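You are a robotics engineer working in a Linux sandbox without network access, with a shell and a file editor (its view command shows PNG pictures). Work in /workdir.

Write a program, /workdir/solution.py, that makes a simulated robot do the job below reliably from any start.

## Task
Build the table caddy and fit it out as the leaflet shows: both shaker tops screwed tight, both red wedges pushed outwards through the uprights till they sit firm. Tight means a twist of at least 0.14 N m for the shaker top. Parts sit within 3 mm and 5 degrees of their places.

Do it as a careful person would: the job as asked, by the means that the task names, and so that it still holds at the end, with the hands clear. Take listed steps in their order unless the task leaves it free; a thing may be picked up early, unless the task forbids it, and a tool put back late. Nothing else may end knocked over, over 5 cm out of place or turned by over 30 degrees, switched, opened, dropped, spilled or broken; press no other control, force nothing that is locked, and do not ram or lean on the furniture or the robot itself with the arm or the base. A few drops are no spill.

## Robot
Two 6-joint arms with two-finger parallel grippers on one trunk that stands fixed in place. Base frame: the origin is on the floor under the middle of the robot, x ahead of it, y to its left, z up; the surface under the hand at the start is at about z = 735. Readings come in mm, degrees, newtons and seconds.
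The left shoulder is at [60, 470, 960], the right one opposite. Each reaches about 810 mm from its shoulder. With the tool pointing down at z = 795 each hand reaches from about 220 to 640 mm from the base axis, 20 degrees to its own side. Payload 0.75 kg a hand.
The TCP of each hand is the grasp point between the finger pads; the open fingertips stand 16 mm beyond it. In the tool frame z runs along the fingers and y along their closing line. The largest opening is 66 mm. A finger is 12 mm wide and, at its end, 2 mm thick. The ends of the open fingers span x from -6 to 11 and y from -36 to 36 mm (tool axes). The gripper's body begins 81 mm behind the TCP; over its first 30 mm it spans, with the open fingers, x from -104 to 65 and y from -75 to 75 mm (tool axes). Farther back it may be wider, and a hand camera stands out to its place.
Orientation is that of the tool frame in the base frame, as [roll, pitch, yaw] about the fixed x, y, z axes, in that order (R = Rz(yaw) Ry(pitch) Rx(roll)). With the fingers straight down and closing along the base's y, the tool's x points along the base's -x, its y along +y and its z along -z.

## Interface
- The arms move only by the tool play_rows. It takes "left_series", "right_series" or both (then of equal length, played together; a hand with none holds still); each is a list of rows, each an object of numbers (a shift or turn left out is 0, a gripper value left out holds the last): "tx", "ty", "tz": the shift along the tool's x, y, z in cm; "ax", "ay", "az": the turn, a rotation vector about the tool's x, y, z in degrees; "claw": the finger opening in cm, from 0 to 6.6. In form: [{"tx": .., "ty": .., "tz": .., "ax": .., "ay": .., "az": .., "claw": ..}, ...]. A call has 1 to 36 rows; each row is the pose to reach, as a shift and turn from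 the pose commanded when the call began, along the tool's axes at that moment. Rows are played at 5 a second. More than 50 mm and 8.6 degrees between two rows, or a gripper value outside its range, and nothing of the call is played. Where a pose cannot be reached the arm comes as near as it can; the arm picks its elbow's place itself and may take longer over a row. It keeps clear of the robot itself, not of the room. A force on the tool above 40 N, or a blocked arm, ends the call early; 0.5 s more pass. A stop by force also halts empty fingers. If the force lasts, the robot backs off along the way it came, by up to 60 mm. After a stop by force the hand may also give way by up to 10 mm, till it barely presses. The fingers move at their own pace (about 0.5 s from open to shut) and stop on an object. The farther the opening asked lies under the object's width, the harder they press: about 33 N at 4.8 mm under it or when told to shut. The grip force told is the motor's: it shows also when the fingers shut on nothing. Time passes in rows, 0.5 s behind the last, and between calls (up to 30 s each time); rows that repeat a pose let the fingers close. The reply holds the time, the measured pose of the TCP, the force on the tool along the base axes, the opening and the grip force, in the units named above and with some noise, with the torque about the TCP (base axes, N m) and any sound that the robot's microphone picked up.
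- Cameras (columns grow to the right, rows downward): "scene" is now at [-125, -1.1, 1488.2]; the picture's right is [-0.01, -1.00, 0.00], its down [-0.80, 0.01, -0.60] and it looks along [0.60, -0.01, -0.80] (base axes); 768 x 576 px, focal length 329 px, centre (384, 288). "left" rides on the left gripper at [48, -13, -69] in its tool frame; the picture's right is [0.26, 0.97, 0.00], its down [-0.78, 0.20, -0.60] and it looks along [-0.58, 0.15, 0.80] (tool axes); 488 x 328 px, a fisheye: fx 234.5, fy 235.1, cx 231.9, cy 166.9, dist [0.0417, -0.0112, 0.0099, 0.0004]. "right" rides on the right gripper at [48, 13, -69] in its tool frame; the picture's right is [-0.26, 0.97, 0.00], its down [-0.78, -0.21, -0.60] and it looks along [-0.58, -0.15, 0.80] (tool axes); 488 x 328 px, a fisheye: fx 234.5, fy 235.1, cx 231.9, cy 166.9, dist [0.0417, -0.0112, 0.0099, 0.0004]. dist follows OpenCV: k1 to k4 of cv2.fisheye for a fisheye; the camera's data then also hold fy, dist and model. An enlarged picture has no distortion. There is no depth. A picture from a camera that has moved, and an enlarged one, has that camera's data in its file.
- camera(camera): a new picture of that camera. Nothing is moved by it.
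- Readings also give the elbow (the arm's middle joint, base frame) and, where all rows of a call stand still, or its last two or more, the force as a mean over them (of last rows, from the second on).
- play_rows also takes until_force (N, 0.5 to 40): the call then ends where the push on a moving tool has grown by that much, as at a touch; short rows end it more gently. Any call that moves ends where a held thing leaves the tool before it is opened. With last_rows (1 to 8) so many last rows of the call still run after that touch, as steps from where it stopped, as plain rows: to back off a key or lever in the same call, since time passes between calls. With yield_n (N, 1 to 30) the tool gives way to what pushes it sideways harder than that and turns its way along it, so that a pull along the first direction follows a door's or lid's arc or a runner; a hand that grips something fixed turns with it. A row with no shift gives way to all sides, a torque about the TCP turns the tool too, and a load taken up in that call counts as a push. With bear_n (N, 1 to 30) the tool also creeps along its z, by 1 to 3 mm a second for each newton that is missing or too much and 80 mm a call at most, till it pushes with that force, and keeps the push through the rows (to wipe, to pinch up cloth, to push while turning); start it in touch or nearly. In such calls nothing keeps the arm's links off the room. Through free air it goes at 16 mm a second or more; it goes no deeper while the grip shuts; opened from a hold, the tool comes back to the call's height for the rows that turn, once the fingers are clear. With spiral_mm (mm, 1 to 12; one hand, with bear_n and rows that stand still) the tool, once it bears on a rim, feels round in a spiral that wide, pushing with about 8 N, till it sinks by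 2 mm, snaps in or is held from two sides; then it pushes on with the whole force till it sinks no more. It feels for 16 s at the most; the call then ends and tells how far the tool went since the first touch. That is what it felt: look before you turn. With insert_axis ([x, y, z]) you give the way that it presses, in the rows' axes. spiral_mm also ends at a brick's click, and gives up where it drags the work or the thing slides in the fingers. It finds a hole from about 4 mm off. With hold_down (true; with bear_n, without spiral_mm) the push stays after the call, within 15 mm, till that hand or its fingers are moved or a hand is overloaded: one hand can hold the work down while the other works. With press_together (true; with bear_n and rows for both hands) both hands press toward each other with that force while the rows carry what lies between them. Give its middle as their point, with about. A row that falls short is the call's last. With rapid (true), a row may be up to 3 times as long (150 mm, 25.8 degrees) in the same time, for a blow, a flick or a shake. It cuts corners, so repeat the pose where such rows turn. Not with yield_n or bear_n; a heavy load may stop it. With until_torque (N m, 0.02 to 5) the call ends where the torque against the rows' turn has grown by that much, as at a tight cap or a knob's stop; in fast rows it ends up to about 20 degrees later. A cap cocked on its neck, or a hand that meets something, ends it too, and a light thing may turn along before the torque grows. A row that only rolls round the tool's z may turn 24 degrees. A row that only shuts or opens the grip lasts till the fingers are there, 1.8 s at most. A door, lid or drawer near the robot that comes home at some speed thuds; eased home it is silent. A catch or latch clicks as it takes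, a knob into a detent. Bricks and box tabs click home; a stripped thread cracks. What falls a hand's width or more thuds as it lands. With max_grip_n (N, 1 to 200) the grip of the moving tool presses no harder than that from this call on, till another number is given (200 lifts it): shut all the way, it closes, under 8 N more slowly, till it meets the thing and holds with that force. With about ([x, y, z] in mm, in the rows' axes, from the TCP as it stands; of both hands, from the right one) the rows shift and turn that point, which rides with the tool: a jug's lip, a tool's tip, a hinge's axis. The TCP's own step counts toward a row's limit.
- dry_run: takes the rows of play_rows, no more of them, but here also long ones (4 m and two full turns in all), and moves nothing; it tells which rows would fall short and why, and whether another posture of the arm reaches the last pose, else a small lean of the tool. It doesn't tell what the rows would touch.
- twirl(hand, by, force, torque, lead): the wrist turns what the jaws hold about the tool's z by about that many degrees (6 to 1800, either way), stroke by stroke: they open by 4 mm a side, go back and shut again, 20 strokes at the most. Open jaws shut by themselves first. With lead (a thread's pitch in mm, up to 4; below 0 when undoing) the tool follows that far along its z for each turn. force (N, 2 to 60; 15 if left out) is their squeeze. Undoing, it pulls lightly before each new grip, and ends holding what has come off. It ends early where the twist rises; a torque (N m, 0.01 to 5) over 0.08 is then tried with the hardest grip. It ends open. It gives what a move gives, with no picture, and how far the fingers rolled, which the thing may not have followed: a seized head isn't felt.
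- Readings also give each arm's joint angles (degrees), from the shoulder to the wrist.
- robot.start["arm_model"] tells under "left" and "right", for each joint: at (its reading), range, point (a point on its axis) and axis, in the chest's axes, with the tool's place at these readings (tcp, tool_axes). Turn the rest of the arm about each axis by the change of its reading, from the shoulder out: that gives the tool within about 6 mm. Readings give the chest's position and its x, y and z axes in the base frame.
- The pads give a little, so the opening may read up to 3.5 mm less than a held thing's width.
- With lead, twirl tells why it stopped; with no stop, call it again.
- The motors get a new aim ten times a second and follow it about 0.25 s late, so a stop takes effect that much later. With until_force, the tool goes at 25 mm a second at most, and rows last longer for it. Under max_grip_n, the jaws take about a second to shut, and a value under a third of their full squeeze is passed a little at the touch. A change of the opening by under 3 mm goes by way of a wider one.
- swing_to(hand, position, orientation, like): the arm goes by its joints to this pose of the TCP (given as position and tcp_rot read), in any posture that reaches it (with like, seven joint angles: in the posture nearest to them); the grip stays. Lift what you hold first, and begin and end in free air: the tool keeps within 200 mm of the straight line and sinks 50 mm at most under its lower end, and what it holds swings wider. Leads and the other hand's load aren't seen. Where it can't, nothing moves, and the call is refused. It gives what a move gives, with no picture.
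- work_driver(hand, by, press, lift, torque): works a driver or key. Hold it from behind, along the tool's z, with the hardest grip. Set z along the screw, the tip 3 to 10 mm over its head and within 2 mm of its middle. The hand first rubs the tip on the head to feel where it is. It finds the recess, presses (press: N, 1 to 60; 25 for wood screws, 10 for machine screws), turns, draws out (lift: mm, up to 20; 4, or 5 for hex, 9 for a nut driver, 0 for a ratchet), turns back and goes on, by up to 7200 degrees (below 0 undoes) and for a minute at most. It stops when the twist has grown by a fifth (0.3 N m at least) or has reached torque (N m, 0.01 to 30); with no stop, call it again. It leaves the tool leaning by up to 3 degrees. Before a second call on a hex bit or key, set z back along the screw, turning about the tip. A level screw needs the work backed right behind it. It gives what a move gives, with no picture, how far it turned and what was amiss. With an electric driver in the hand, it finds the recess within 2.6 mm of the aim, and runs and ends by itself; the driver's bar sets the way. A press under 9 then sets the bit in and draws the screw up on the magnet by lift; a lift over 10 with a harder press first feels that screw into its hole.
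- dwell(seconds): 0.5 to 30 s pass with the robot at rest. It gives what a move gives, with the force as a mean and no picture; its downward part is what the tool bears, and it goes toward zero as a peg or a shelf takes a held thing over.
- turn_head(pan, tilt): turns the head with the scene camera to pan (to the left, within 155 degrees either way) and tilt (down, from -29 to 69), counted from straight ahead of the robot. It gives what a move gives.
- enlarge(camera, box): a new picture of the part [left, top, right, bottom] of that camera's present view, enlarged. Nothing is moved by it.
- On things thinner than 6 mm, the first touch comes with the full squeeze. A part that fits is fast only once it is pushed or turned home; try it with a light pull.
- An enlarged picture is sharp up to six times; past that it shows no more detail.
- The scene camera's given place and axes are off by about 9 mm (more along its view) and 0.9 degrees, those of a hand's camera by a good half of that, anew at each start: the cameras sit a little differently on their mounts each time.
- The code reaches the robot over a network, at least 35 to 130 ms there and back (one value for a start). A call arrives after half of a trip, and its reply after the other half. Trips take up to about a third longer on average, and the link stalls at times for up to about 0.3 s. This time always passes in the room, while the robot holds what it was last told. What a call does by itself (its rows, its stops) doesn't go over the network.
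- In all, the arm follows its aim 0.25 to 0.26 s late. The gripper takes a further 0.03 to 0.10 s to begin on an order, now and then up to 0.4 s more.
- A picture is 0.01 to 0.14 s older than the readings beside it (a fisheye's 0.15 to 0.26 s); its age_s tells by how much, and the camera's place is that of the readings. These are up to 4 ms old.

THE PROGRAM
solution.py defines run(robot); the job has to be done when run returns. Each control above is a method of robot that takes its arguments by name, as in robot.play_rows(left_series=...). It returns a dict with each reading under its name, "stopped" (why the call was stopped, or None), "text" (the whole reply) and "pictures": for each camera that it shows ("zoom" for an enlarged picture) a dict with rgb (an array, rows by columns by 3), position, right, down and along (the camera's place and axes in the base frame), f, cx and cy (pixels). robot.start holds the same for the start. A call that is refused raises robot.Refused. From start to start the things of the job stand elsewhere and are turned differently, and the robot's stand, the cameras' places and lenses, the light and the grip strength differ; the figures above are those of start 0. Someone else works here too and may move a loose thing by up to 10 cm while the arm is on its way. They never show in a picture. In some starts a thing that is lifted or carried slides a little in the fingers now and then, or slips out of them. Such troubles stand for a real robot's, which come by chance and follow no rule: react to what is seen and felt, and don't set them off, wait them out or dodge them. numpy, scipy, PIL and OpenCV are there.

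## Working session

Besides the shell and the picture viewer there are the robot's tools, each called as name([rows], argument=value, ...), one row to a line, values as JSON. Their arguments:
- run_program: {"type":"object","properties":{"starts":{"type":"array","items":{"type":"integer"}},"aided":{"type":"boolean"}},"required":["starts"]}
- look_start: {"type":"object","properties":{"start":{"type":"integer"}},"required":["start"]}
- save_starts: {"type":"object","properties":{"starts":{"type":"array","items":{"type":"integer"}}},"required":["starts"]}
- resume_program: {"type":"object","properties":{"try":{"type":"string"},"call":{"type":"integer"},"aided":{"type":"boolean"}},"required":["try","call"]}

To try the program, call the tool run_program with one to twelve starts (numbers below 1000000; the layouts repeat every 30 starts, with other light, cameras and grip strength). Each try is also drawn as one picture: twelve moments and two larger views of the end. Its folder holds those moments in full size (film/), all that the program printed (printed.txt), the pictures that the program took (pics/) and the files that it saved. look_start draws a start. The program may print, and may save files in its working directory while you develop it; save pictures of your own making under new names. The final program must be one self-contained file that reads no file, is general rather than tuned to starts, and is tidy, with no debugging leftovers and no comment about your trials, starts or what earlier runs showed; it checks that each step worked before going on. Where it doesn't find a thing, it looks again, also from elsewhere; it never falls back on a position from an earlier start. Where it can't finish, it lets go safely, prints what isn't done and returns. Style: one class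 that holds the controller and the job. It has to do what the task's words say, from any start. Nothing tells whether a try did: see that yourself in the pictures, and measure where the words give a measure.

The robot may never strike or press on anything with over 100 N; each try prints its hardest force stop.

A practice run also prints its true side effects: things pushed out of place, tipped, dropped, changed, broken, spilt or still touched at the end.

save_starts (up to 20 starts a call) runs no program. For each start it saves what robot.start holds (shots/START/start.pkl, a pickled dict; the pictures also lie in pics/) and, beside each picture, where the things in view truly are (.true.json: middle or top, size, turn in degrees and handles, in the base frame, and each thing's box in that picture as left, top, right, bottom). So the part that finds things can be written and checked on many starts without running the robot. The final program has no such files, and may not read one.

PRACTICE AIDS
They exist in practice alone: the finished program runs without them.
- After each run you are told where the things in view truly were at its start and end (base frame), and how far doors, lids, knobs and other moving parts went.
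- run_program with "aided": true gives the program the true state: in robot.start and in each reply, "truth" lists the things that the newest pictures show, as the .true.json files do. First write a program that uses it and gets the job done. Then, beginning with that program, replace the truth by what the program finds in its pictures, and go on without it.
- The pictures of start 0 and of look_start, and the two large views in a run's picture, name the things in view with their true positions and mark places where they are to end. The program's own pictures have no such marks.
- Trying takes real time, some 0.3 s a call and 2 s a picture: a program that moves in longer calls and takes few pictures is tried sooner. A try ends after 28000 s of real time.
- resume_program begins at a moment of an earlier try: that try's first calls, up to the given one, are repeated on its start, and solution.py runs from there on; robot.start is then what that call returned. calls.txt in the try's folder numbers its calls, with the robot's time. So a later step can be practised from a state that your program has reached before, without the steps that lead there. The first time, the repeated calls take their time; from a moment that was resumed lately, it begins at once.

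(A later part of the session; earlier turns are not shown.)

View /workdir/pics/m.png

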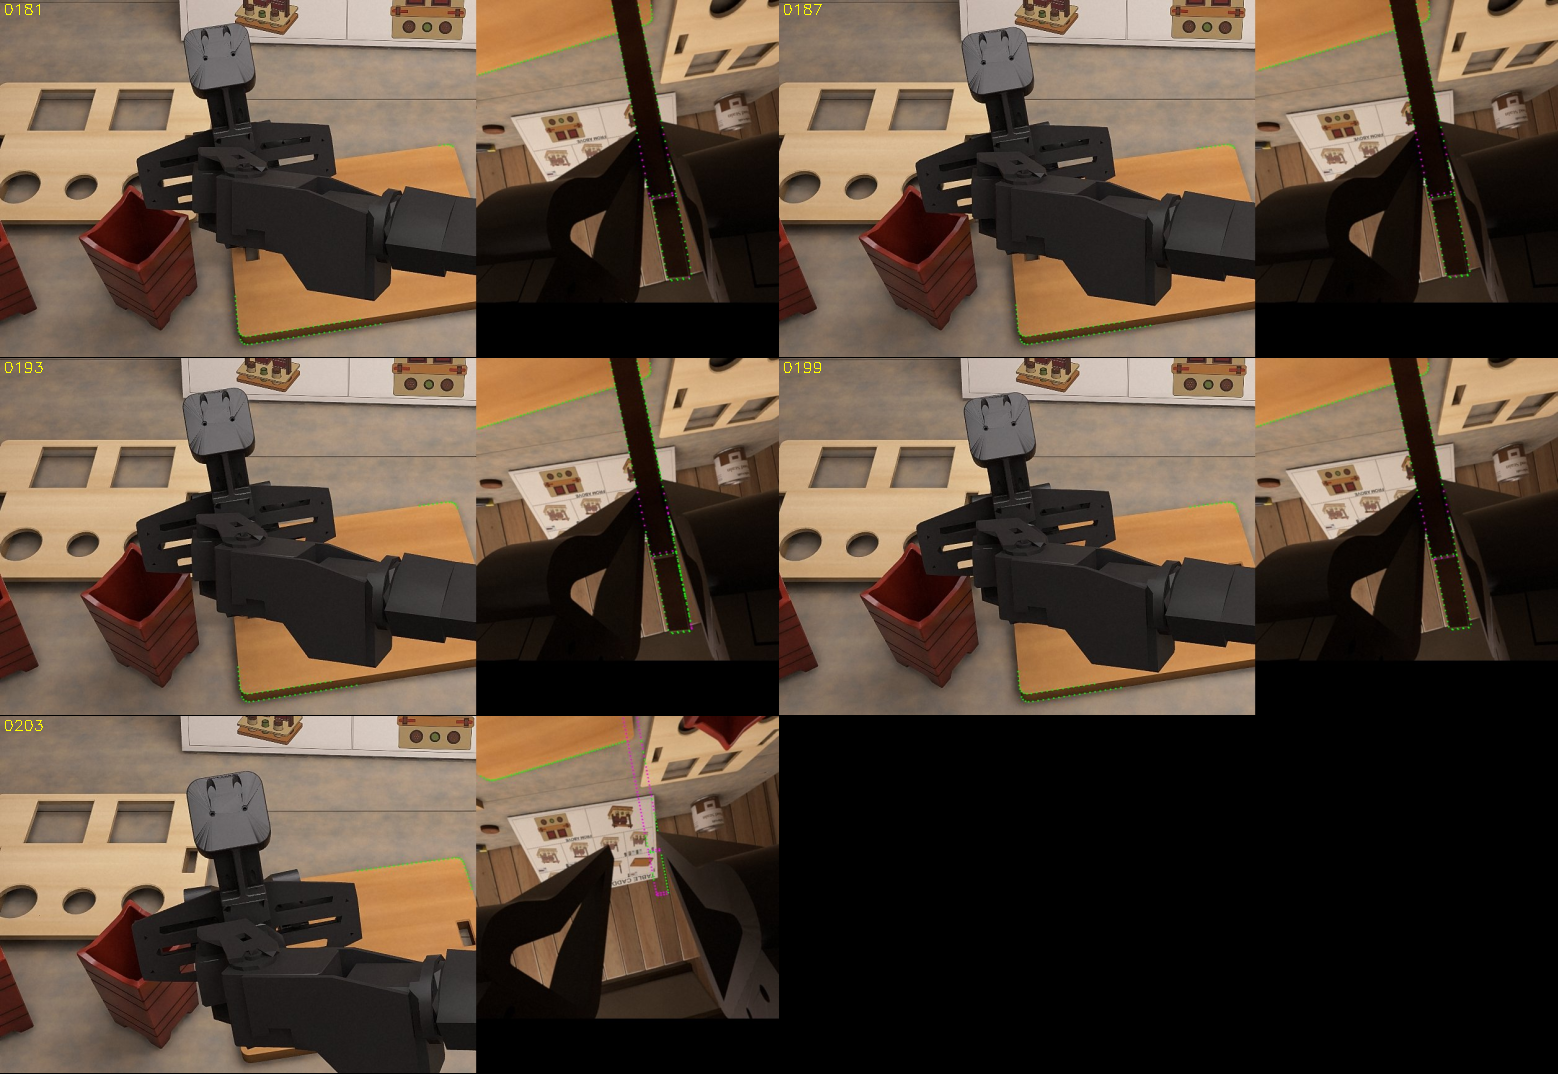

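```bash
cd /workdir && wc -l src/*.py && cat src/a_geom.py src/d_arm.py src/e_parts.py
```

```text
   103 src/a_geom.py
   220 src/b_shapes.py
   293 src/c_vision.py
   198 src/d_arm.py
   100 src/e_parts.py
   122 src/f_find.py
   278 src/g_control.py
   360 src/h_see.py
   162 src/i_handle.py
   445 src/j_job.py
     4 src/z_run.py
  2285 total
"""Builds the table caddy of the leaflet and fits it out.

Parts are found and followed by fitting their edges to enlarged pictures. The
same fits calibrate the cameras and the arms while the job goes on. Lengths are
in mm, poses are 4 x 4 matrices in a frame in which the table top is level.
"""
import heapq
import itertools
from collections import Counter
from contextlib import suppress
from functools import partial
from types import SimpleNamespace as Record

import cv2
import numpy as np
from scipy.spatial import ConvexHull
from scipy.spatial.distance import cdist
from scipy.spatial.transform import Rotation

TABLE = 735.0
X, Y, Z = np.eye(3)
POST, SQUARE_PITCH, SQUARE_ROW, ROUND_PITCH, ROUND_ROW = 108, 46, 57, 66, -56


# ---------------------------------------------------------------- poses

def norm(v):
    return np.linalg.norm(v, axis=-1)


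def unit(v):
    v = np.asarray(v, float)
    return v / (norm(v)[..., None] + 1e-12)


def rotation(vector):
    return cv2.Rodrigues(np.asarray(vector, float))[0]


def rotation_vector(matrix):
    return Rotation.from_matrix(matrix[..., :3, :3]).as_rotvec()


def pose(matrix=np.eye(3), place=(0, 0, 0)):
    result = np.eye(4)
    result[:3, :3] = matrix[:3, :3]
    result[:3, 3] = place
    return result


def shift(*vector):
    return pose(place=np.ravel(vector))


def turn(axis, degrees):
    return pose(rotation(np.asarray(axis) * np.radians(degrees)))


def inverse(p):
    return pose(p[:3, :3].T, -p[:3, :3].T @ p[:3, 3])


def apply(p, points):
    return np.asarray(points) @ p[:3, :3].T + p[:3, 3]


def local(p, points):
    return (np.asarray(points) - p[:3, 3]) @ p[:3, :3]


def skew(v):
    return np.array([[0, -v[2], v[1]], [v[2], 0, -v[0]], [-v[1], v[0], 0]])


def twisted(p, twist, pivot=None):
    """The pose shifted by twist[:3] and turned by twist[3:] about the pivot."""
    pivot = p[:3, 3] if pivot is None else pivot
    spin = rotation(twist[3:])
    return pose(spin @ p[:3, :3], pivot + spin @ (p[:3, 3] - pivot) + twist[:3])


def twist_between(start, end):
    return np.r_[end[:3, 3] - start[:3, 3], rotation_vector(end[:3, :3] @ start[:3, :3].T)]


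def gap(start, end):
    """Distance and angle in degrees between two poses."""
    twist = twist_between(start, end)
    return norm(twist[:3]), np.degrees(norm(twist[3:]))


def heading(p):
    return np.degrees(np.arctan2(p[1, 0], p[0, 0]))


def laid_flat(p, z):
    return shift(*p[:2, 3], z) @ turn(Z, heading(p))


def lean(p):
    return np.degrees(np.arccos(np.clip(p[2, 2], -1, 1)))


# ---------------------------------------------------------------- arms

SIDE = {"left": 1, "right": -1}
DOWN = pose(np.diag([-1.0, 1, -1]))
ELBOW_OFFSET, UPPER_ARM, FOREARM, HAND_LENGTH = 59.55, 300.0, 300.0, 199.8
JOINT_RANGE = np.radians([[-150, 150], [-95, 68], [27, 170], [-171, 171], [9, 122], [-172, 172]])
JOINT_AXES = (2, 1, 1, 2, 1, 2)
JOINT_STEPS = ((0, 0, 0), (0, 0, 0), (ELBOW_OFFSET, 0, UPPER_ARM), (0, 0, FOREARM), (0, 0, 0), (0, 0, 0))
FINGERTIP = np.array([3.0, 0, 10])
FULL_OPENING = 66.0


def shoulder(hand):
    return np.array([60.0, 470.0 * SIDE[hand], 960.0])


def links(hand, joints):
    """The poses of the six links and of the tool, for any number of postures."""
    joints = np.asarray(joints)
    poses = [shift(shoulder(hand))]
    for k, (axis, step) in enumerate(zip(JOINT_AXES, JOINT_STEPS)):
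        a, b = (axis + 1) % 3, (axis + 2) % 3
        link = np.zeros(joints.shape[:-1] + (4, 4)) + shift(step)
        link[..., a, a] = link[..., b, b] = np.cos(joints[..., k])
        link[..., b, a] = np.sin(joints[..., k])
        link[..., a, b] = -link[..., b, a]
        poses.append(poses[-1] @ link)
    return poses[1:] + [poses[-1] @ shift(0, 0, HAND_LENGTH)]


def forward(hand, joints):
    """The tool's pose, and the twist of the tool for a turn of each joint."""
    *chain, tool = links(hand, joints)
    axes = np.array([link[:3, axis] for link, axis in zip(chain, JOINT_AXES)])
    return tool, np.c_[np.cross(axes, tool[:3, 3] - np.array(chain)[:, :3, 3]), axes].T


def backward(hand, tools):
    """The joints, elbow up, for any number of tool poses; out of reach the elbow is straight."""
    x, y, z = np.moveaxis(tools[..., :3, 3] - HAND_LENGTH * tools[..., :3, 2] - shoulder(hand), -1, 0)
    upper, kink = np.hypot(ELBOW_OFFSET, UPPER_ARM), np.arctan2(ELBOW_OFFSET, UPPER_ARM)
    bend = np.arccos(np.clip((x * x + y * y + z * z - upper ** 2 - FOREARM ** 2) / (2 * upper * FOREARM), -1, 1))
    lift = np.arctan2(np.hypot(x, y), z) - np.arctan2(FOREARM * np.sin(bend), upper + FOREARM * np.cos(bend))
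    joints = np.stack([np.arctan2(y, x), lift - kink, bend + kink, 0 * x, 0 * x, 0 * x], -1)
    rest = np.swapaxes(links(hand, joints)[2][..., :3, :3], -1, -2) @ tools[..., :3, :3]
    joints[..., 3] = np.arctan2(rest[..., 1, 2], rest[..., 0, 2])
    joints[..., 4] = np.arccos(np.clip(rest[..., 2, 2], -1, 1))
    joints[..., 5] = np.arctan2(rest[..., 2, 1], -rest[..., 2, 0])
    return joints


def leeway(joints):
    """Degrees left to the nearest joint limit."""
    return np.degrees(np.minimum(joints - JOINT_RANGE[:, 0], JOINT_RANGE[:, 1] - joints).min(-1))


def droop(hand, joints, force=(0, 0, 0)):
    """How far the joints must be aimed beyond a posture to bear the arm's weight and push with that force."""
    *chain, tool = links(hand, joints)
    points = np.array(chain)[:, :3, 3]
    axes = np.array([link[:3, axis] for link, axis in zip(chain, JOINT_AXES)])
    torques = (np.cross(apply(tool, FINGERTIP) - points, force) * axes).sum(1) / 1000
    for centre, mass, count in ((0.2 * points[1] + 0.8 * points[2], 0.8, 2), (points[2:4].mean(0), 0.75, 3),
                                (apply(tool, [-12, 0, -110]), 0.8, 6)):
        torques[:count] += (np.cross(centre - points, 0.00981 * mass * Z) * axes).sum(1)[:count]
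    return np.radians([0.15, 0.135, 0.15, 0.8, 0.8, 0.8]) * torques


# Unknowns of an arm's calibration, as standard deviations: joint zeros, the foot, the flange.
CALIBRATION_SPREAD = np.r_[np.radians([1.0, 0.6, 0.9, 2.8, 2.2, 2.2]), 14, 14, 5, np.radians([0.3, 0.3, 1.0]),
                           1.2, 1.2, 1.2, np.radians([0.25, 0.25, 0.25])]
MODEL_NOISE = spread(0.5, 0.1) ** 2


def calibrated_frames(hand, unknowns):
    values = unknowns * CALIBRATION_SPREAD
    return values[:6], twisted(np.eye(4), values[6:12], shoulder(hand)), twisted(np.eye(4), values[12:])


def calibrated(hand, unknowns, joints):
    """The tool's true pose at these readings, and how the unknowns move it."""
    zeros, foot, flange = calibrated_frames(hand, unknowns)
    tool, by_joints = forward(hand, joints + zeros)
    tool = foot @ tool @ flange
    by_foot = np.eye(6)
    by_foot[:3, 3:] = -skew(tool[:3, 3] - shoulder(hand))
    return tool, np.c_[by_joints, by_foot, np.kron(np.eye(2), tool[:3, :3])] * CALIBRATION_SPREAD


def solve_calibration(hand, unknowns, fixes):
    """Best unknowns and their covariance, given (joints, tool pose, precision) triples."""
    covariance = np.eye(len(unknowns))
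    for stage in range(4):
        precision, pull = np.eye(len(unknowns)), -unknowns
        for joints, seen, weight in fixes:
            tool, slope = calibrated(hand, unknowns, joints)
            miss = twist_between(tool, seen)
            weight = weight / (1 + min(stage, 1) * miss @ weight @ miss / 12)
            precision, pull = precision + slope.T @ weight @ slope, pull + slope.T @ weight @ miss
        covariance = np.linalg.inv(precision)
        unknowns = unknowns + covariance @ pull
    return unknowns, covariance


# ---------------------------------------------------------------- collisions

def bead_line(start, end, radius, count):
    return np.c_[np.linspace(start, end, count), np.full(count, radius)]


def finger_beads():
    """Spheres (x, y, z, radius) that cover the finger on the tool's +y side."""
    rows = []
    for z in (14, 10, 5, -1, -8, -17, -28, -41, -55, -68):
        radius = np.clip(0.6 + 0.185 * (15.4 - z), 1.8, 12.5)
        low = np.interp(z, [-50, 15], [-25, -1.6]) + 0.8 * radius
        high = np.interp(z, [-48, -35, 15], [33, 18, 9]) - 0.8 * radius
        y = 0.105 * (16 - max(z, -55)) + radius - 0.5
        rows.append(bead_line((low, y, z), (high, y, z), radius, 3))
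    return np.vstack(rows)


FINGERS = {side: finger_shape(side) for side in (-1, 1)}
FINGER_BEADS = finger_beads()
HAND = {hand: block_shape([(-26, 28), (-77, 77), (-102, -68)], [(-26, 24), (-33, 33), (-220, -100)],
                          [(-113, -24), (-23, 23), (-144, -93)], [(26, 67), (-1 * side, -29 * side), (-92, -72)])
        for hand, side in SIDE.items()}
HAND_BEADS = {hand: np.vstack([*[bead_line((x, -65, -88), (x, 65, -88), 18, 8) for x in (-13, 15)],
                               bead_line((0, 0, -122), (0, 0, -195), 42, 3),
                               *[bead_line((-95, y, -112), (-74, y, -124), 24, 2) for y in (-9, 9)],
                               [(-50, 0, -127, 24), (54, -14.5 * side, -77, 18), (36, -9 * side, -88, 12)]])
              for hand, side in SIDE.items()}
HAND_CAMERA = np.array([[48.0, 0, -69, 0]])
FOREARM_SHAPE = block_shape([(-26, 26), (-52, 52), (-110, 22)], [(-42, 42), (-46, 46), (-330, -110)])
FOREARM_BEADS = np.vstack([*[bead_line((0, y, -85), (0, y, -15), 36, 3) for y in (-26, 26)],
                           bead_line((0, 0, -290), (0, 0, -130), 52, 4)])
UPPER_ARM_SHAPE = block_shape([(-28, 75), (-55, 55), (0, 325)])
JAWS = block_shape([(-26, 34), (-60, 60), (-70, 16)])
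TRUNK = block_shape([(-300, 178), (-640, 640), (0, 850)])


def surface_points(shape, step=22.0):
    points = []
    for *box, rounding in shape.solids:
        half = np.array(box[3:])
        grid = np.array(list(itertools.product(*[np.linspace(-h, h, int(2 * h / step) + 2) for h in half])))
        grid = grid[np.isclose(np.abs(grid), half).any(1)]
        if rounding:
            grid[:, :2] *= np.minimum(rounding / (norm(grid[:, :2]) + 1e-9), 1)[:, None]
        points.append(grid + box[:3])
    return np.vstack(points)


def carried(poses, beads):
    """The beads as each of the poses places them."""
    centres = beads[:, :3] @ np.swapaxes(poses[:, :3, :3], 1, 2) + poses[:, None, :3, 3]
    return np.concatenate([centres, np.broadcast_to(beads[:, 3:], centres.shape[:2] + beads[0, 3:].shape)], 2)


def gripper_beads(hand, tools, width):
    """Beads of both fingers and of the gripper's body, for each tool pose and opening."""
    slide = np.reshape(width, (-1, 1, 1)) / 2 * tools[:, None, :, 1]
    fingers = [carried(tools, FINGER_BEADS * [1, side, 1, 1]) + side * slide for side in FINGERS]
    return np.concatenate(fingers, 1), carried(tools, HAND_BEADS[hand])


def solid_distance(solids, points):
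    x, y, z = np.abs(points.T[:, None] - solids.T[:3, :, None]) - solids.T[3:6, :, None]
    rounding = solids[:, 6:]

    def corner(a, b):
        return np.sqrt(np.maximum(a, 0) ** 2 + np.maximum(b, 0) ** 2) + np.minimum(np.maximum(a, b), 0)

    return corner(corner(x + rounding, y + rounding) - rounding, z).min(0)


def clearance(beads, obstacles, limit=40.0):
    """The distance of each bead from the (shape, pose) pairs, up to the limit."""
    flat = np.ascontiguousarray(beads.reshape(-1, 4).T)
    free = np.full(flat.shape[1], float(limit))
    reach = flat[3] + limit
    for shape, place in obstacles:
        along = place[:3, :3].T @ flat[:3]
        along -= (place[:3, 3] @ place[:3, :3] + shape.centre)[:, None]
        near = np.flatnonzero((np.abs(along) - shape.half[:, None]).max(0) < reach)
        if len(near):
            distances = solid_distance(shape.solids, along[:, near].T + shape.centre) - flat[3, near]
            free[near] = np.minimum(free[near], distances)
    return free.reshape(beads.shape[:-1])


def trunk_room(hand, joints):
    """How much nearer to its trunk the robot, going by its own readings, would let the arm come."""
    chain = links(hand, joints)
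    beads = np.concatenate([carried(chain[-1], HAND_BEADS[hand]), carried(chain[3], FOREARM_BEADS)], 1)
    return clearance(beads, [(TRUNK, np.eye(4))], 60).min(1) + 5


# ---------------------------------------------------------------- parts

def resting(shape, up):
    """The pose in which a shape lies on the plane z = 0, over the origin, with that side up."""
    up = unit(up)
    across = unit(np.cross(up, X if abs(up[0]) < 0.9 else Z))
    lying = pose(np.array([np.cross(across, up), across, up]))
    return shift(*-apply(lying, shape.centre)[:2], -apply(lying, shape.corners)[:, 2].min()) @ lying


def pinch(point, axis, width, play=9.0, cost=0.0, askew=0):
    """Grasps round one closing line. Fingers that come askew turn the part as they shut."""
    axis = unit(axis)
    across = unit(np.cross(axis, -Z))
    upright = pose(np.c_[across, axis, np.cross(across, axis)], point)
    tools = [turn(Z, flip) @ turn(Y, tilt) @ shift(-FINGERTIP) for flip in (0, 180) for tilt in range(-180, 180, 10)]
    return [(upright @ tool, upright @ turn(Z, askew) @ tool, width, min(width + 2 * play, FULL_OPENING), cost)
            for tool in tools]


def new_grasps(rows, place=np.eye(4)):
    """holds are the tool's poses on the held part, aims those on the part before the fingers shut."""
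    holds, aims, widths, openings, costs = map(np.array, zip(*rows))
    return Record(holds=place @ holds, aims=place @ aims, widths=widths, openings=openings, costs=costs)


def possible_grasps(rows, part):
    """The grasps in which the hand keeps clear of the part itself; those that blind its camera cost more."""
    every = new_grasps(rows)
    beads = [beads for hand in SIDE for beads in gripper_beads(hand, every.holds, every.openings)]
    grasps = new_grasps(list(itertools.compress(rows, clearance(np.concatenate(beads, 1), part).min(1) > -0.5)))
    grasps.costs += (50 - clearance(carried(grasps.holds, HAND_CAMERA), part, 50)[:, 0]) / 6
    return grasps


def new_kind(name, shape, colour, ups, symmetry, pinches=(), stand_off=55.0):
    """colour: the middle and spread of its log(red / green) and log(green / blue), less the table's."""
    kind = Record(name=name, shape=shape, colour=np.array(colour), symmetry=symmetry, stand_off=stand_off,
                  rests=[resting(shape, up) for up in ups],
                  turns=np.array([turn(Z, 360 * k / symmetry) for k in range(symmetry)]))
    points = surface_points(shape)
    kind.beads = np.c_[points, np.zeros(len(points))]
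    if pinches:
        kind.grasps = possible_grasps(sum(pinches, []), [(shape, np.eye(4))])
    return kind


BASE = new_kind("base", slotted_shape(256, 200, 16, (12.4, 30.4), 1.37), [(0.22, 0.38), (0.09, 0.13)], [Z], 2,
                [pinch((121.1, 0, 10), X, 13.8, 3.5)], 45)
PLATE = new_kind("pierced plate", plate_shape(), [(0.04, 0.125), (0.05, 0.07)], [Z], 1,
                 [pinch((0, 38, 6), X, 27.2), pinch((0, 46, 6), X, 27.2, cost=1), pinch((0, 42, 8), X, 27.2, cost=3)])
BAR = new_kind("handle bar", slotted_shape(270, 36, 14, (13.15, 25), 1.47), [(0.21, 0.37), (0.09, 0.13)], [Z, Y], 2,
               [pinch((0, 0, 10), Y, 36), pinch((40, 0, 10), Y, 36, cost=2), pinch((124.8, 0, 10), X, 20.4, 4, 5)])
UPRIGHT = new_kind("upright", upright_shape(), [(0.42, 0.38), (0.13, 0.14)], [X], 2,
                   [pinch((0, 0, 180), X, 11.6), pinch((0, 0, 150), X, 11.6), pinch((0, 0, 170), Y, 34, cost=3),
                    pinch((0, 0, 130), Y, 34, cost=3), pinch((0, 0, 210), Y, 24, cost=5)], 85)
HOLDER = new_kind("holder", holder_shape(), [(0.85, 0.13), (0.45, 0.17)], [Z, (1, 0, 0.05), -Z], 4,
                  [pinch((31.1, 0, 98), (1, 0, -0.05), 5.1), pinch((0, 0, 18), X, 59, cost=8)])
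SHAKER = new_kind("shaker", turned_shape([(21, 1.4), (21, 63), (15.83, 74), (13.86, 74)], (21, 1, 62),
                                         [(20, 0), (21, 1.4), (21, 63)], [(17, 63), (17, 71), (15.8, 74)]),
                  [(0.12, 0.22), (0.08, 0.11)], [Z, X, -Z], 24,
                  [pinch((0, 0, 52), X, 42, 7), pinch((0, 0, 20), X, 42, cost=3)], 60)
POT = new_kind("toothpick pot", turned_shape([(16, 1.4), (16, 61), (12.83, 62)], (16, 1, 61),
                                             [(15, 0), (16, 1.4), (16, 61), (15, 62)]),
               [(-0.11, 0.56), (0.12, 0.27)], [Z, X, -Z], 24,
               [pinch((0, 0, 51), X, 32), pinch((0, 0, 16), X, 32, cost=3)])
TOP = new_kind("shaker top", turned_shape([(21, 0), (21, 12.35), (18.1, 15.55)], (21, 0, 13),
                                          [(21, 0), (21, 12.35), (18.1, 15.55)]),
               [(0.33, 0.23), (0.09, 0.12)], [Z, X, -Z], 24, [pinch((0, 0, 12), X, 42, 6), pinch((0, 0, 5), X, 42, cost=3)], 45)
WEDGE = new_kind("wedge", wedge_shape(), [(0.76, 0.19), (0.26, 0.15)], [Z, Y, -Y, (-0.145, 0, -1)], 1,
                 [pinch((-18, 0, 10), Y, 10), pinch((-18, 0, 12), Y, 10, 4, 3), pinch((10, 0, 9.5), Y, 10, 4, 4),
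                  pinch((0, 0, 9.5), X, 56, cost=4), *[pinch((-16, 0, 10), Y, 10, 10, 6, askew) for askew in (-22, 22)]])
RACK = new_kind("rack", rack_shape(), [(0.12, 0.24), (0.07, 0.1)], [Z], 2)
BENCH = new_kind("table", slab_shape(720, 1299, -32, 0, 8), [(0, 0), (0.06, 0.06)], [Z], 2)
BATTENS = block_shape(*[[(89 * side, 101 * side), (-85, 85), (-16, -0.5)] for side in (-1, 1)])
BACK_OF_TABLE = block_shape([(170, 400), (-650, 650), (115, 290)], [(210, 400), (-650, 650), (0, 115)])
RACK_SOCKETS = [shift(x, 0, 3) for x in (-40, 40)]

TOP_LOOSE, TOP_HOME, PITCH = 70.0, 64.4, 3.0

# Tool poses on a wedge in which one finger is behind its head and the other outside the upright.
SQUEEZES = new_grasps(pinch((0, 0, 0), X, 42, 12), shift(-6.5, 0, 18) @ turn(Y, -10))


def new_steps(kind, x, y, z, guide, entries, way=Z, stop=-2):
    """A part goes to its seat on the base against the way. So far before the seat it enters its guide, and it stops."""
    return [Record(name=f"{word}{kind.name}", kind=kind, seat=shift(x * side, y, z) @ turn(Z, 90 - 90 * side),
                   guide=guide, entries=entries, way=np.array(way), stop=stop)
            for word, side in ((("left ", -1), ("right ", 1)) if x else (("", 1),))]


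# The leaflet, with the round holes to the robot.
STEPS = [*new_steps(UPRIGHT, POST, 0, 1, BASE, [15]),
         *new_steps(PLATE, 0, 0, 46, UPRIGHT, [183, 140]),
         *new_steps(HOLDER, SQUARE_PITCH, SQUARE_ROW, 16, PLATE, [38]),
         *new_steps(POT, 0, ROUND_ROW, 16, PLATE, [38]),
         *new_steps(SHAKER, ROUND_PITCH, ROUND_ROW, 16, PLATE, [38]),
         *new_steps(TOP, ROUND_PITCH, ROUND_ROW, 16 + TOP_LOOSE, SHAKER, [4]),
         *new_steps(BAR, 0, 0, 186, UPRIGHT, [43]),
         *new_steps(WEDGE, 100.5, 0, 200, UPRIGHT, [26], way=(-1, 0, 0.07), stop=2)]
```

```bash
cd /workdir && cat src/g_control.py src/i_handle.py
```

```text
# ---------------------------------------------------------------- the job

FRICTION = np.radians([0.13, 0.78, 0.34, 0.09, 0.14, 0.12])
LEVERS = np.array([550, 550, 380, 200, 200, 60])
LIFT = 30
PARKING = {hand: shift(300, 700 * side, 1080) @ DOWN for hand, side in SIDE.items()}
FIXED = np.zeros((6, 0))
IN_HAND = spread([2.5, 0.7, 2.5], [1.5, 3.5, 1.5])
SLIDING = np.array([0.6, 0, 0.6, 0.3, 1, 0.3])
SEAT_PULL = np.array([0.2, 0.2, 0.6, 0.5, 0.5, 0.1])
LEVELS = (0, 16, 54)
FIXES, PATIENCE = 7, 6
SCREW_OPENING, STROKE = 51, 75
TIGHT_TWIST, FULL_TWIST = 0.24, 0.36  # N m as read, well over the 0.14 asked and the joints' friction
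FIRM = 0.5  # N on a wedge's head


def new_arm(hand):
    """Each joint is aimed past its goal by its bias, and by its friction in the way that it last went."""
    return Record(hand=hand, joints=None, width=FULL_OPENING, command=None, plan=None, load=None, grip=None,
                  bias=np.zeros(6), way=np.zeros(6),
                  unknowns=np.zeros(18), covariance=np.eye(18), fixes=[], trim=np.eye(4), mount=None)


def new_thing(kind, place=None):
    """A part that is built in has a step and a seat on the base; fast tells that it is screwed or wedged."""
    return Record(identity=object(), kind=kind, pose=place, step=None, seat=None, fast=False)


def first_level(thing):
    """The height at which a thing is laid out: the plate is on battens, the uprights are in their rack."""
    return TABLE + 16 * (thing.kind is PLATE) + RACK_SOCKETS[0][2, 3] * (thing.kind is UPRIGHT)


def loose_doubt(thing, mm):
    """The doubt of a part's pose; one that lies flat on the table can only slide and turn."""
    kind = thing.kind
    degrees = np.degrees(0.6 * mm / kind.shape.radius)
    spin = 0 if kind.symmetry > 4 and abs(thing.pose[2, 2]) > 0.9 else degrees
    if any(norm((thing.pose[2] - rest[2] - [0, 0, 0, TABLE]) * [50, 50, 50, 1]) < 2.5 for rest in kind.rests):
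        return spread([mm, mm, 0.2], [0.1, 0.1, spin])
    return spread([mm, mm, mm / 2], [degrees / 2, degrees / 2, spin])


def leaning_doubt(thing, eye, degrees):
    """The doubt of a part that was seen from that eye, but may be nearer or farther and lean by so much."""
    depth = 12 * np.r_[unit(centre_of(thing) - eye), 0, 0, 0]
    return np.c_[spread([2, 2, 0], [degrees, degrees, 0 if thing.kind.symmetry > 4 and lean(thing.pose) < 25 else degrees]), depth]


def centre_of(thing):
    return apply(thing.pose, thing.kind.shape.centre)


def stretch(points):
    """For each arm, how far these points lie beyond the easy reach of an upright tool."""
    return np.array([np.maximum(norm(points + 210 * Z - shoulder(hand)) - 560, 0) for hand in SIDE])


class Caddy:
    """The controller and the job. A step that goes wrong raises RuntimeError and is tried again."""

    def __init__(self, robot):
        self.robot, self.troubles = robot, (RuntimeError, robot.Refused)
        self.arms = {hand: new_arm(hand) for hand in SIDE}
        self.table, self.base = new_thing(BENCH, shift(560, 0, TABLE)), new_thing(BASE)
        self.things, self.missing = [], [self.base, new_thing(RACK)] + [new_thing(step.kind) for step in STEPS]
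        self.fixtures, self.reserved = [(TRUNK, np.eye(4))], []
        self.scene, self.lenses, self.grey = None, {}, {}
        self.surveyed = self.base_near = self.inspected = False
        self.tries, self.head_turns = Counter(), itertools.cycle([(0, 48), (-12, 52), (10, 44)])
        self.random = np.random.default_rng(0)
        self.note(robot.start)

    # ------------------------------------------------------------ moving

    def note(self, reply):
        """Takes over the readings; the finely read position sharpens the joint angles."""
        self.reply = reply
        for hand, arm in self.arms.items():
            side = SIDE[hand]
            joints = np.radians(np.delete(reply[f"{hand}_joint angles"], 2)) * [-side, 1, 1, -side, 1, -side]
            read = pose(Rotation.from_euler("xyz", reply[f"{hand}_tcp_rot"], degrees=True).as_matrix(),
                        reply[f"{hand}_position"])
            tool, slope = forward(hand, joints)
            weighted = slope.T * np.repeat([1e2, 1e6], 3)
            arm.joints = joints + np.linalg.solve(weighted @ slope + 1e6 * np.eye(6),
                                                  weighted @ twist_between(tool, read))
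            arm.width = reply[f"{hand}_gripper_width"]
            if arm.load is not None:
                arm.load.pose = self.tool(arm) @ arm.grip

    def tool(self, arm, joints=None):
        zeros, foot, flange = calibrated_frames(arm.hand, arm.unknowns)
        return foot @ links(arm.hand, (arm.joints if joints is None else joints) + zeros)[-1] @ flange @ arm.trim

    def solve(self, arm, tools):
        zeros, foot, flange = calibrated_frames(arm.hand, arm.unknowns)
        return backward(arm.hand, inverse(foot) @ tools @ inverse(flange @ arm.trim)) - zeros

    def swing(self, arm, joints):
        """Goes to a posture by an absolute command, from which later rows can be counted."""
        arm.command = forward(arm.hand, joints + droop(arm.hand, joints))[0]
        side = SIDE[arm.hand]
        self.note(self.robot.swing_to(
            hand=arm.hand, position=arm.command[:3, 3].tolist(),
            orientation=Rotation.from_matrix(arm.command[:3, :3]).as_euler("xyz", degrees=True).tolist(),
            like=np.insert(np.degrees(joints) * [-side, 1, 1, -side, 1, -side], 2, 0).tolist()))

    def take_command(self, arm):
        """After a call that ended early the commanded pose is unknown, so it is set anew."""
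        if arm.command is None:
            with suppress(self.robot.Refused):
                self.swing(arm, arm.joints)

    def play(self, arm, commands, opening=None):
        """Plays the commanded poses, one to a row; tells whether all were played in full."""
        for first in range(0, len(commands), 36):
            batch = np.array(commands[first:first + 36])
            rows = [dict(zip(("tx", "ty", "tz", "ax", "ay", "az"),
                             [*(step[:3, 3] / 10).tolist(), *np.degrees(rotation_vector(step)).tolist()]))
                    for step in inverse(arm.command) @ batch]
            if opening is not None:
                rows[0]["claw"] = float(np.clip(opening / 10, 0, 6.6))
            self.note(self.robot.play_rows(**{f"{arm.hand}_series": rows}))
            arm.command = batch[-1]
            if self.reply["stopped"] or "out of reach" in self.reply["text"]:
                arm.command = None
                return False
        return True

    def drive(self, arm, path, opening=None, free=True, forces=(0, 0, 0)):
        """Follows postures, aiming past each for weight and friction. Free moves teach the bias."""
        self.take_command(arm)
        last, commands = arm.joints, []
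        for joints, force in zip(path, np.broadcast_to(forces, (len(path), 3))):
            moving = np.abs(joints - last) * LEVERS > 0.35
            arm.way, last = np.where(moving, np.sign(joints - last), arm.way), np.where(moving, joints, last)
            commands.append(forward(arm.hand, joints + droop(arm.hand, joints, force) + arm.bias + arm.way * FRICTION)[0])
        if self.play(arm, commands + commands[-1:], opening):
            arm.bias += 0.15 * free * np.clip(path[-1] - arm.joints, -0.01, 0.01)
        elif self.reply["stopped"] or gap(self.tool(arm), self.tool(arm, path[-1]))[0] > 12:
            raise RuntimeError(f"the {arm.hand} arm stopped: {self.reply['stopped'] or 'out of reach'}")

    def paced(self, arm, path, stride):
        """Picks rows from a dense path, easing in and out, at most about stride mm apart."""
        tools = self.tool(arm, path)
        steps = np.max([norm(np.diff(tools[:, :3, 3], axis=0)) / stride,
                        norm(rotation_vector(np.linalg.inv(tools[:-1]) @ tools[1:])) / np.radians(6),
                        np.abs(np.diff(path, axis=0)).max(1) / np.radians(8)], axis=0)
        done = np.r_[0, np.cumsum(steps + 1e-9)]
        count = int(done[-1]) + 4 if done[-1] > 1 else 2
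        speeds = np.minimum(np.minimum(np.arange(1, count + 1), np.arange(count, 0, -1)), 4)
        marks = np.cumsum(speeds) / speeds.sum() * done[-1]
        return np.array([np.interp(marks, done, column) for column in path.T]).T

    def line(self, arm, goal):
        start = self.tool(arm)
        twist = twist_between(start, goal)
        path = self.solve(arm, np.array([twisted(start, share * twist) for share in np.linspace(0, 1, 16)]))
        if leeway(path).min() < min(-6, leeway(arm.joints) - 1) or np.abs(np.diff(path, axis=0)).max() > 0.4:
            raise RuntimeError(f"a straight move is out of the {arm.hand} arm's reach")
        return path

    def glide(self, arm, goal, stride=14, opening=None, free=True):
        self.drive(arm, self.paced(arm, self.line(arm, goal), stride), opening, free)

    def settle(self, arm, goal, point=FINGERTIP, within=0.9):
        """Glides to the goal and corrects until the given point of the tool is there."""
        self.glide(arm, goal)
        joints, lead = self.solve(arm, goal), 0
        for _ in range(4):
            if norm((apply(goal, point) - apply(self.tool(arm), point)) * [1, 1, 0.5]) < within:
                break
            miss = joints - arm.joints
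            lead = np.where(miss * arm.way > 0, lead + 0.55 * miss, 0)
            self.drive(arm, [joints + lead] * 2, free=False)

    def set_opening(self, arm, opening):
        for _ in range(2):
            self.take_command(arm)
            if self.play(arm, [arm.command] * 3, opening):
                break

    # ------------------------------------------------------------ keeping clear

    def arm_bodies(self, arm):
        zeros, foot, _ = calibrated_frames(arm.hand, arm.unknowns)
        chain, tool = links(arm.hand, arm.joints + zeros), self.tool(arm)
        return ([(FINGERS[side], tool @ shift(0, side * arm.width / 2, 0)) for side in FINGERS]
                + [(HAND[arm.hand], tool), (FOREARM_SHAPE, foot @ chain[3]), (UPPER_ARM_SHAPE, foot @ chain[1])])

    def bodies(self, *but):
        return self.fixtures + [(thing.kind.shape, thing.pose) for thing in self.things if thing not in but]

    def other(self, arm):
        return next(other for other in self.arms.values() if other is not arm)

    def obstacles(self, arm):
        other = self.other(arm)
        return (self.bodies(arm.load) + [(BENCH.shape, self.table.pose), (JAWS, self.tool(other))]
                + self.arm_bodies(other)[2:])

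    def arm_beads(self, arm, joints, width):
        """Beads of the fingers and of the rest of the arm, for each posture."""
        zeros, foot, _ = calibrated_frames(arm.hand, arm.unknowns)
        fingers, hand = gripper_beads(arm.hand, self.tool(arm, joints), width)
        forearm = carried(foot @ links(arm.hand, joints + zeros)[3], FOREARM_BEADS)
        return fingers, np.concatenate([hand, forearm], 1)

    def room(self, arm, joints, width, limit=50):
        """For each posture, how far the arm and its load stay from everything else."""
        beads = list(self.arm_beads(arm, joints, width))
        if arm.load is not None:
            beads.append(carried(self.tool(arm, joints) @ arm.grip, arm.load.kind.beads))
        room = clearance(np.concatenate(beads, 1), self.obstacles(arm), limit).min(1)
        return np.minimum(room, 3 * trunk_room(arm.hand, joints))

    def way_out(self, arm, joints, width, margin):
        """Small steps from a posture up and away from what is near."""
        steps = [joints]
        while len(steps) < 16:
            twists = self.random.standard_normal((60, 6)) @ spread(7, 3) + [0, 0, 5, 0, 0, 0]
            tools = np.array([twisted(self.tool(arm, steps[-1]), twist) for twist in twists])
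            joints = self.solve(arm, tools)
            room = self.room(arm, joints, width, margin + 14)
            best = np.argmax(room + 0.15 * twists[:, 2] + 0.3 * np.minimum(leeway(joints), 10) - 99 * (leeway(joints) < 0))
            steps.append(joints[best])
            if room[best] > margin + 12:
                break
        return steps[1:]

    def waypoints(self, arm, goal):
        """Postures above the direct way to the goal posture."""
        between = self.tool(arm, np.linspace(arm.joints, goal, 5))
        inward = unit((shoulder(arm.hand) - between[:, :3, 3]) * [1, 1, 0])
        return self.solve(arm, np.array([
            twisted(tool, np.r_[up * Z + back * way, slant * np.cross(Z, way)]) for tool, way in zip(between, inward)
            for up in (0, 45, 100, 160, 230) for back, slant in ((0, 0), (0, 0.3), (70, 0), (150, 0.2))]))

    def route(self, arm, goal, width, margin):
        """A short, dense path to the goal posture that keeps the margin, except near its ends."""
        nodes = np.vstack([*[self.way_out(arm, end, width, margin) for end in (arm.joints, goal)], self.waypoints(arm, goal)])
        nodes = np.vstack([arm.joints, goal, nodes[leeway(nodes) > 0]])
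        room, ends = self.room(arm, nodes[:2], width), self.tool(arm, nodes[:2])[:, :3, 3]

        def free(joints):
            from_ends = norm(self.tool(arm, joints)[:, None, :3, 3] - ends)
            return self.room(arm, joints, width, margin + 1) > np.minimum(margin, (room - 2 + 0.1 * from_ends).min(1))

        nodes = nodes[free(nodes)]
        places = self.tool(arm, nodes)[:, :3, 3]
        lengths = norm(places[:, None] - places) + 60 * np.abs(nodes[:, None] - nodes).max(2)
        queue, paths = [(0.0, 0.0, 0, 0)], {}
        while queue and 1 not in paths:
            _, cost, before, node = heapq.heappop(queue)
            leg = np.linspace(nodes[before], nodes[node], int(lengths[before, node] / 12) + 2)
            if node not in paths and free(leg[::4]).all() and free(leg).all():
                paths[node] = np.vstack([paths[before], leg]) if paths else leg
                for after, length in enumerate(lengths[node] + cost + 30):
                    heapq.heappush(queue, (length + 1.6 * lengths[after, 1], length, node, after))
        return paths.get(1)

    def travel(self, arm, goal, opening=None, margin=24):
        arm.trim = np.eye(4)
        if leeway(self.solve(arm, goal)) < -5:
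            raise RuntimeError(f"the {arm.hand} arm's goal is out of reach")
        for share in (1, 0.8, 0.6, 0.4, 0.3):
            path = self.route(arm, self.solve(arm, goal), max(arm.width, opening or 0), share * margin)
            if path is not None:
                self.drive(arm, self.paced(arm, path, 24 if arm.load is not None else 36), opening)
                return
        raise RuntimeError(f"the {arm.hand} arm finds no free way")

    def park(self, *arms):
        for arm in arms:
            if gap(self.tool(arm), PARKING[arm.hand])[0] > 60:
                self.travel(arm, PARKING[arm.hand])

    # ------------------------------------------------------------ planning grasps

    def grasp_costs(self, arm, thing, place, rise, more, grasps):
        """The cost of each grasp on each like turn of a part at that place; infinite where it is of no use."""
        kind = thing.kind
        tools = place @ kind.turns @ (grasps.aims if place is thing.pose else grasps.holds)[:, None]
        costs = np.full(tools.shape[:2], np.inf)
        which, turns = np.nonzero(tools[..., 2, 2] < 0.1)
        tools = tools[which, turns]
        stages = np.array([tools @ shift(0, 0, -back) for back in (0, 20, kind.stand_off)] + [shift(0, 0, rise) @ tools])
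        joints = self.solve(arm, stages)
        spare = leeway(joints).min(0)
        cost = (grasps.costs[which] + (np.arccos(np.clip(-tools[:, 2, 2], -1, 1)) / 0.5) ** 2
                + np.maximum(12 - spare, 0) / 6)
        usable = np.flatnonzero((spare > 0) & (np.ptp(joints, axis=0).max(1) < 1.3))
        obstacles = [*self.bodies(thing), *more, (BENCH.shape, self.table.pose)]
        for postures in joints:
            fingers, rest = (clearance(beads, obstacles, 16).min(1)
                             for beads in self.arm_beads(arm, postures[usable], grasps.openings[which[usable]]))
            rest = np.minimum(rest, trunk_room(arm.hand, postures[usable]))
            cost[usable] += np.maximum(5 - fingers, 0) / 2 + (16 - rest) / 8
            usable = usable[(fingers > 1) & (rest > 4)]
        costs[which[usable], turns[usable]] = cost[usable]
        return costs

    def options(self, thing, place, rise=LIFT, more=(), grasps=None):
        return np.array([self.grasp_costs(arm, thing, place, rise, more, grasps or thing.kind.grasps)
                         for arm in self.arms.values()])

    def seat_options(self, thing, step, station, grasps=None):
        seat, entry = station @ step.seat, shift(step.entries[0] * step.way)
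        return self.options(thing, seat, 0, (), grasps) / 2 + self.options(thing, seat @ entry, LIFT, (), grasps) / 2

    def new_plan(self, thing, side, grasps, which, twin):
        return Record(arm=list(self.arms.values())[side], hold=grasps.holds[which], aim=grasps.aims[which],
                      width=grasps.widths[which], opening=grasps.openings[which], turn=thing.kind.turns[twin],
                      stand_off=thing.kind.stand_off)

    def best_plan(self, thing, picks, place, sets, grasps=None):
        """The cheapest arm and grasp that serve both to pick the part and to set it at that place, if any."""
        total = picks.min(2) + sets.min(2)
        side, which = np.unravel_index(total.argmin(), total.shape)
        if np.isinf(total[side, which]):
            return None
        plan = self.new_plan(thing, side, grasps or thing.kind.grasps, which, picks[side, which].argmin())
        plan.cost, plan.place = total[side, which], place @ thing.kind.turns[sets[side, which].argmin()]
        return plan

    def spots(self, thing, rest, hands):
        """Free places on the table for a part lying so, the handiest for those pairs of arms first."""
        spots = self.table.pose @ planar(self.random.uniform([-350, -640, 0, 0], [100, 640, 0, 2 * np.pi], (3000, 4))) @ rest
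        spots = spots[self.on_table(carried(spots, thing.kind.shape.corners[::3]), 25).all(1)]
        room = clearance(carried(spots, thing.kind.beads), self.bodies(thing) + self.reserved, 70).min(1)
        centres = spots[:, :3] @ [*thing.kind.shape.centre, 1]
        costs = ((70 - room) / 15 + norm(centres - centre_of(thing)) / 300
                 + 4 * ~in_sight(centres, self.scene[:3, 3], self.bodies(thing) + self.reserved)
                 + sum((stretch(centres)[able].min(0) / 70) ** 2 for able in hands))
        order = [k for k in np.argsort(costs) if room[k] > 22][:150]
        return zip(spots[order], costs[order])

    # ------------------------------------------------------------ handling

    def reach(self, thing, plan):
        """Brings the open fingers round a part."""
        arm = plan.arm
        thing.pose = thing.pose @ plan.turn
        self.travel(arm, thing.pose @ plan.aim @ shift(0, 0, -plan.stand_off), plan.opening)
        planned = thing.pose
        if not self.sight(thing, arm) or not alike(thing.kind, thing.pose, planned, 10, 10):
            raise RuntimeError(f"the {thing.kind.name} is not where it was")
        arm.plan = plan
        self.settle(arm, thing.pose @ plan.aim @ shift(0, 0, -19))
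        self.glide(arm, thing.pose @ plan.aim, 8, free=False)
        miss = local(thing.pose @ plan.aim, self.tool(arm)[:3, 3])
        if miss[2] < -5 or norm(miss) > 9:
            raise RuntimeError(f"the fingers don't get round the {thing.kind.name}")

    def shut(self, arm):
        self.set_opening(arm, 0)
        if not -4.5 < arm.width - arm.plan.width < 3:
            raise RuntimeError(f"the {arm.hand} hand missed its grasp")

    def take_hold(self, thing, plan):
        arm = plan.arm
        self.park(self.other(arm))
        self.reach(thing, plan)
        self.shut(arm)
        thing.pose = thing.pose @ plan.aim @ inverse(plan.hold)
        arm.load, arm.grip, plan.origin = thing, inverse(self.tool(arm)) @ thing.pose, thing.pose

    def pick(self, thing, plan, rise=LIFT):
        self.take_hold(thing, plan)
        self.glide(plan.arm, shift(0, 0, rise) @ self.tool(plan.arm), 10)
        self.sight_load(plan.arm)

    def release(self, arm):
        """Opens the fingers and draws them back the way they came."""
        plan, arm.plan, arm.load = arm.plan, None, None
        self.set_opening(arm, max(plan.opening, arm.width + 6))
        self.glide(arm, self.tool(arm) @ shift(0, 0, -plan.stand_off))

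    def set_down(self, arm, place):
        thing = arm.load
        self.travel(arm, shift(0, 0, LIFT) @ place @ inverse(arm.grip))
        self.sight_load(arm)
        self.settle(arm, shift(0, 0, 19) @ place @ inverse(arm.grip), arm.grip[:3, 3], 1.2)
        self.ease(arm, shift(0, 0, -2) @ place @ inverse(arm.grip), -Z)
        if thing.pose[2, 3] > place[2, 3] + 7:
            raise RuntimeError(f"the {thing.kind.name} does not get down")
        self.release(arm)
        thing.pose = place
        if not self.sight(thing, arm):
            raise RuntimeError(f"the {thing.kind.name} did not stay where it was put")

    def set_aside(self, thing, wanted):
        """Moves a part to a free place from which one of the wanted grasps can take it, or else turns it over."""
        picks, plans = self.options(thing, thing.pose), []
        if np.isinf(picks).all() or np.isinf(wanted).all():
            raise RuntimeError(f"the {thing.kind.name} can't be grasped")
        hands = [np.isfinite(costs).any((1, 2)) for costs in (picks, wanted)]
        for rest in thing.kind.rests:
            righted = rest[2, 2] > thing.pose[2, 2] + 0.5
            for spot, cost in self.spots(thing, rest, hands):
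                sets = self.options(thing, spot, more=self.reserved)
                plan, sequel = self.best_plan(thing, picks, spot, sets), self.best_plan(thing, sets, spot, wanted)
                if plan and (sequel or righted):
                    plans.append((cost + plan.cost + (sequel.cost if sequel else 500), plan))
                if sum(cost < 500 for cost, _ in plans) >= 10:
                    break
            if any(cost < 500 for cost, _ in plans):
                break
        if not plans:
            raise RuntimeError(f"there is no place to set the {thing.kind.name} down")
        plan = min(plans, key=lambda pair: pair[0])[1]
        self.pick(thing, plan)
        self.set_down(plan.arm, plan.place)

    def rub(self, arm, goal, way):
        """Circles round the goal with a light push, so that the load finds its way in."""
        across, middle = unit(np.cross(way, X if abs(way[2]) > 0.7 else Z)), centre_of(arm.load)
        tools = [twisted(goal, np.r_[2.5 * rotation(angle * way) @ across, 0.012 * np.sin(2 * angle) * Z], middle)
                 for angle in np.linspace(0, 3 * np.pi, 13)]
        self.drive(arm, self.solve(arm, np.array(tools + [goal])), free=False)

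    def ease(self, arm, goal, way):
        """Moves the load along the way to the goal, rubbing where it catches."""
        def left():
            return (goal - self.tool(arm))[:3, 3] @ way

        def stage(length):
            return shift(min(length - left(), 0) * way) @ goal

        rubs = 0
        while rubs < 2:
            before = left()
            self.glide(arm, stage(26), 4 if before < 15 else 8, free=False)
            if before < 26 and left() < 5:
                return
            if before - left() < 16:
                rubs += 1
                self.rub(arm, stage(6), way)
```

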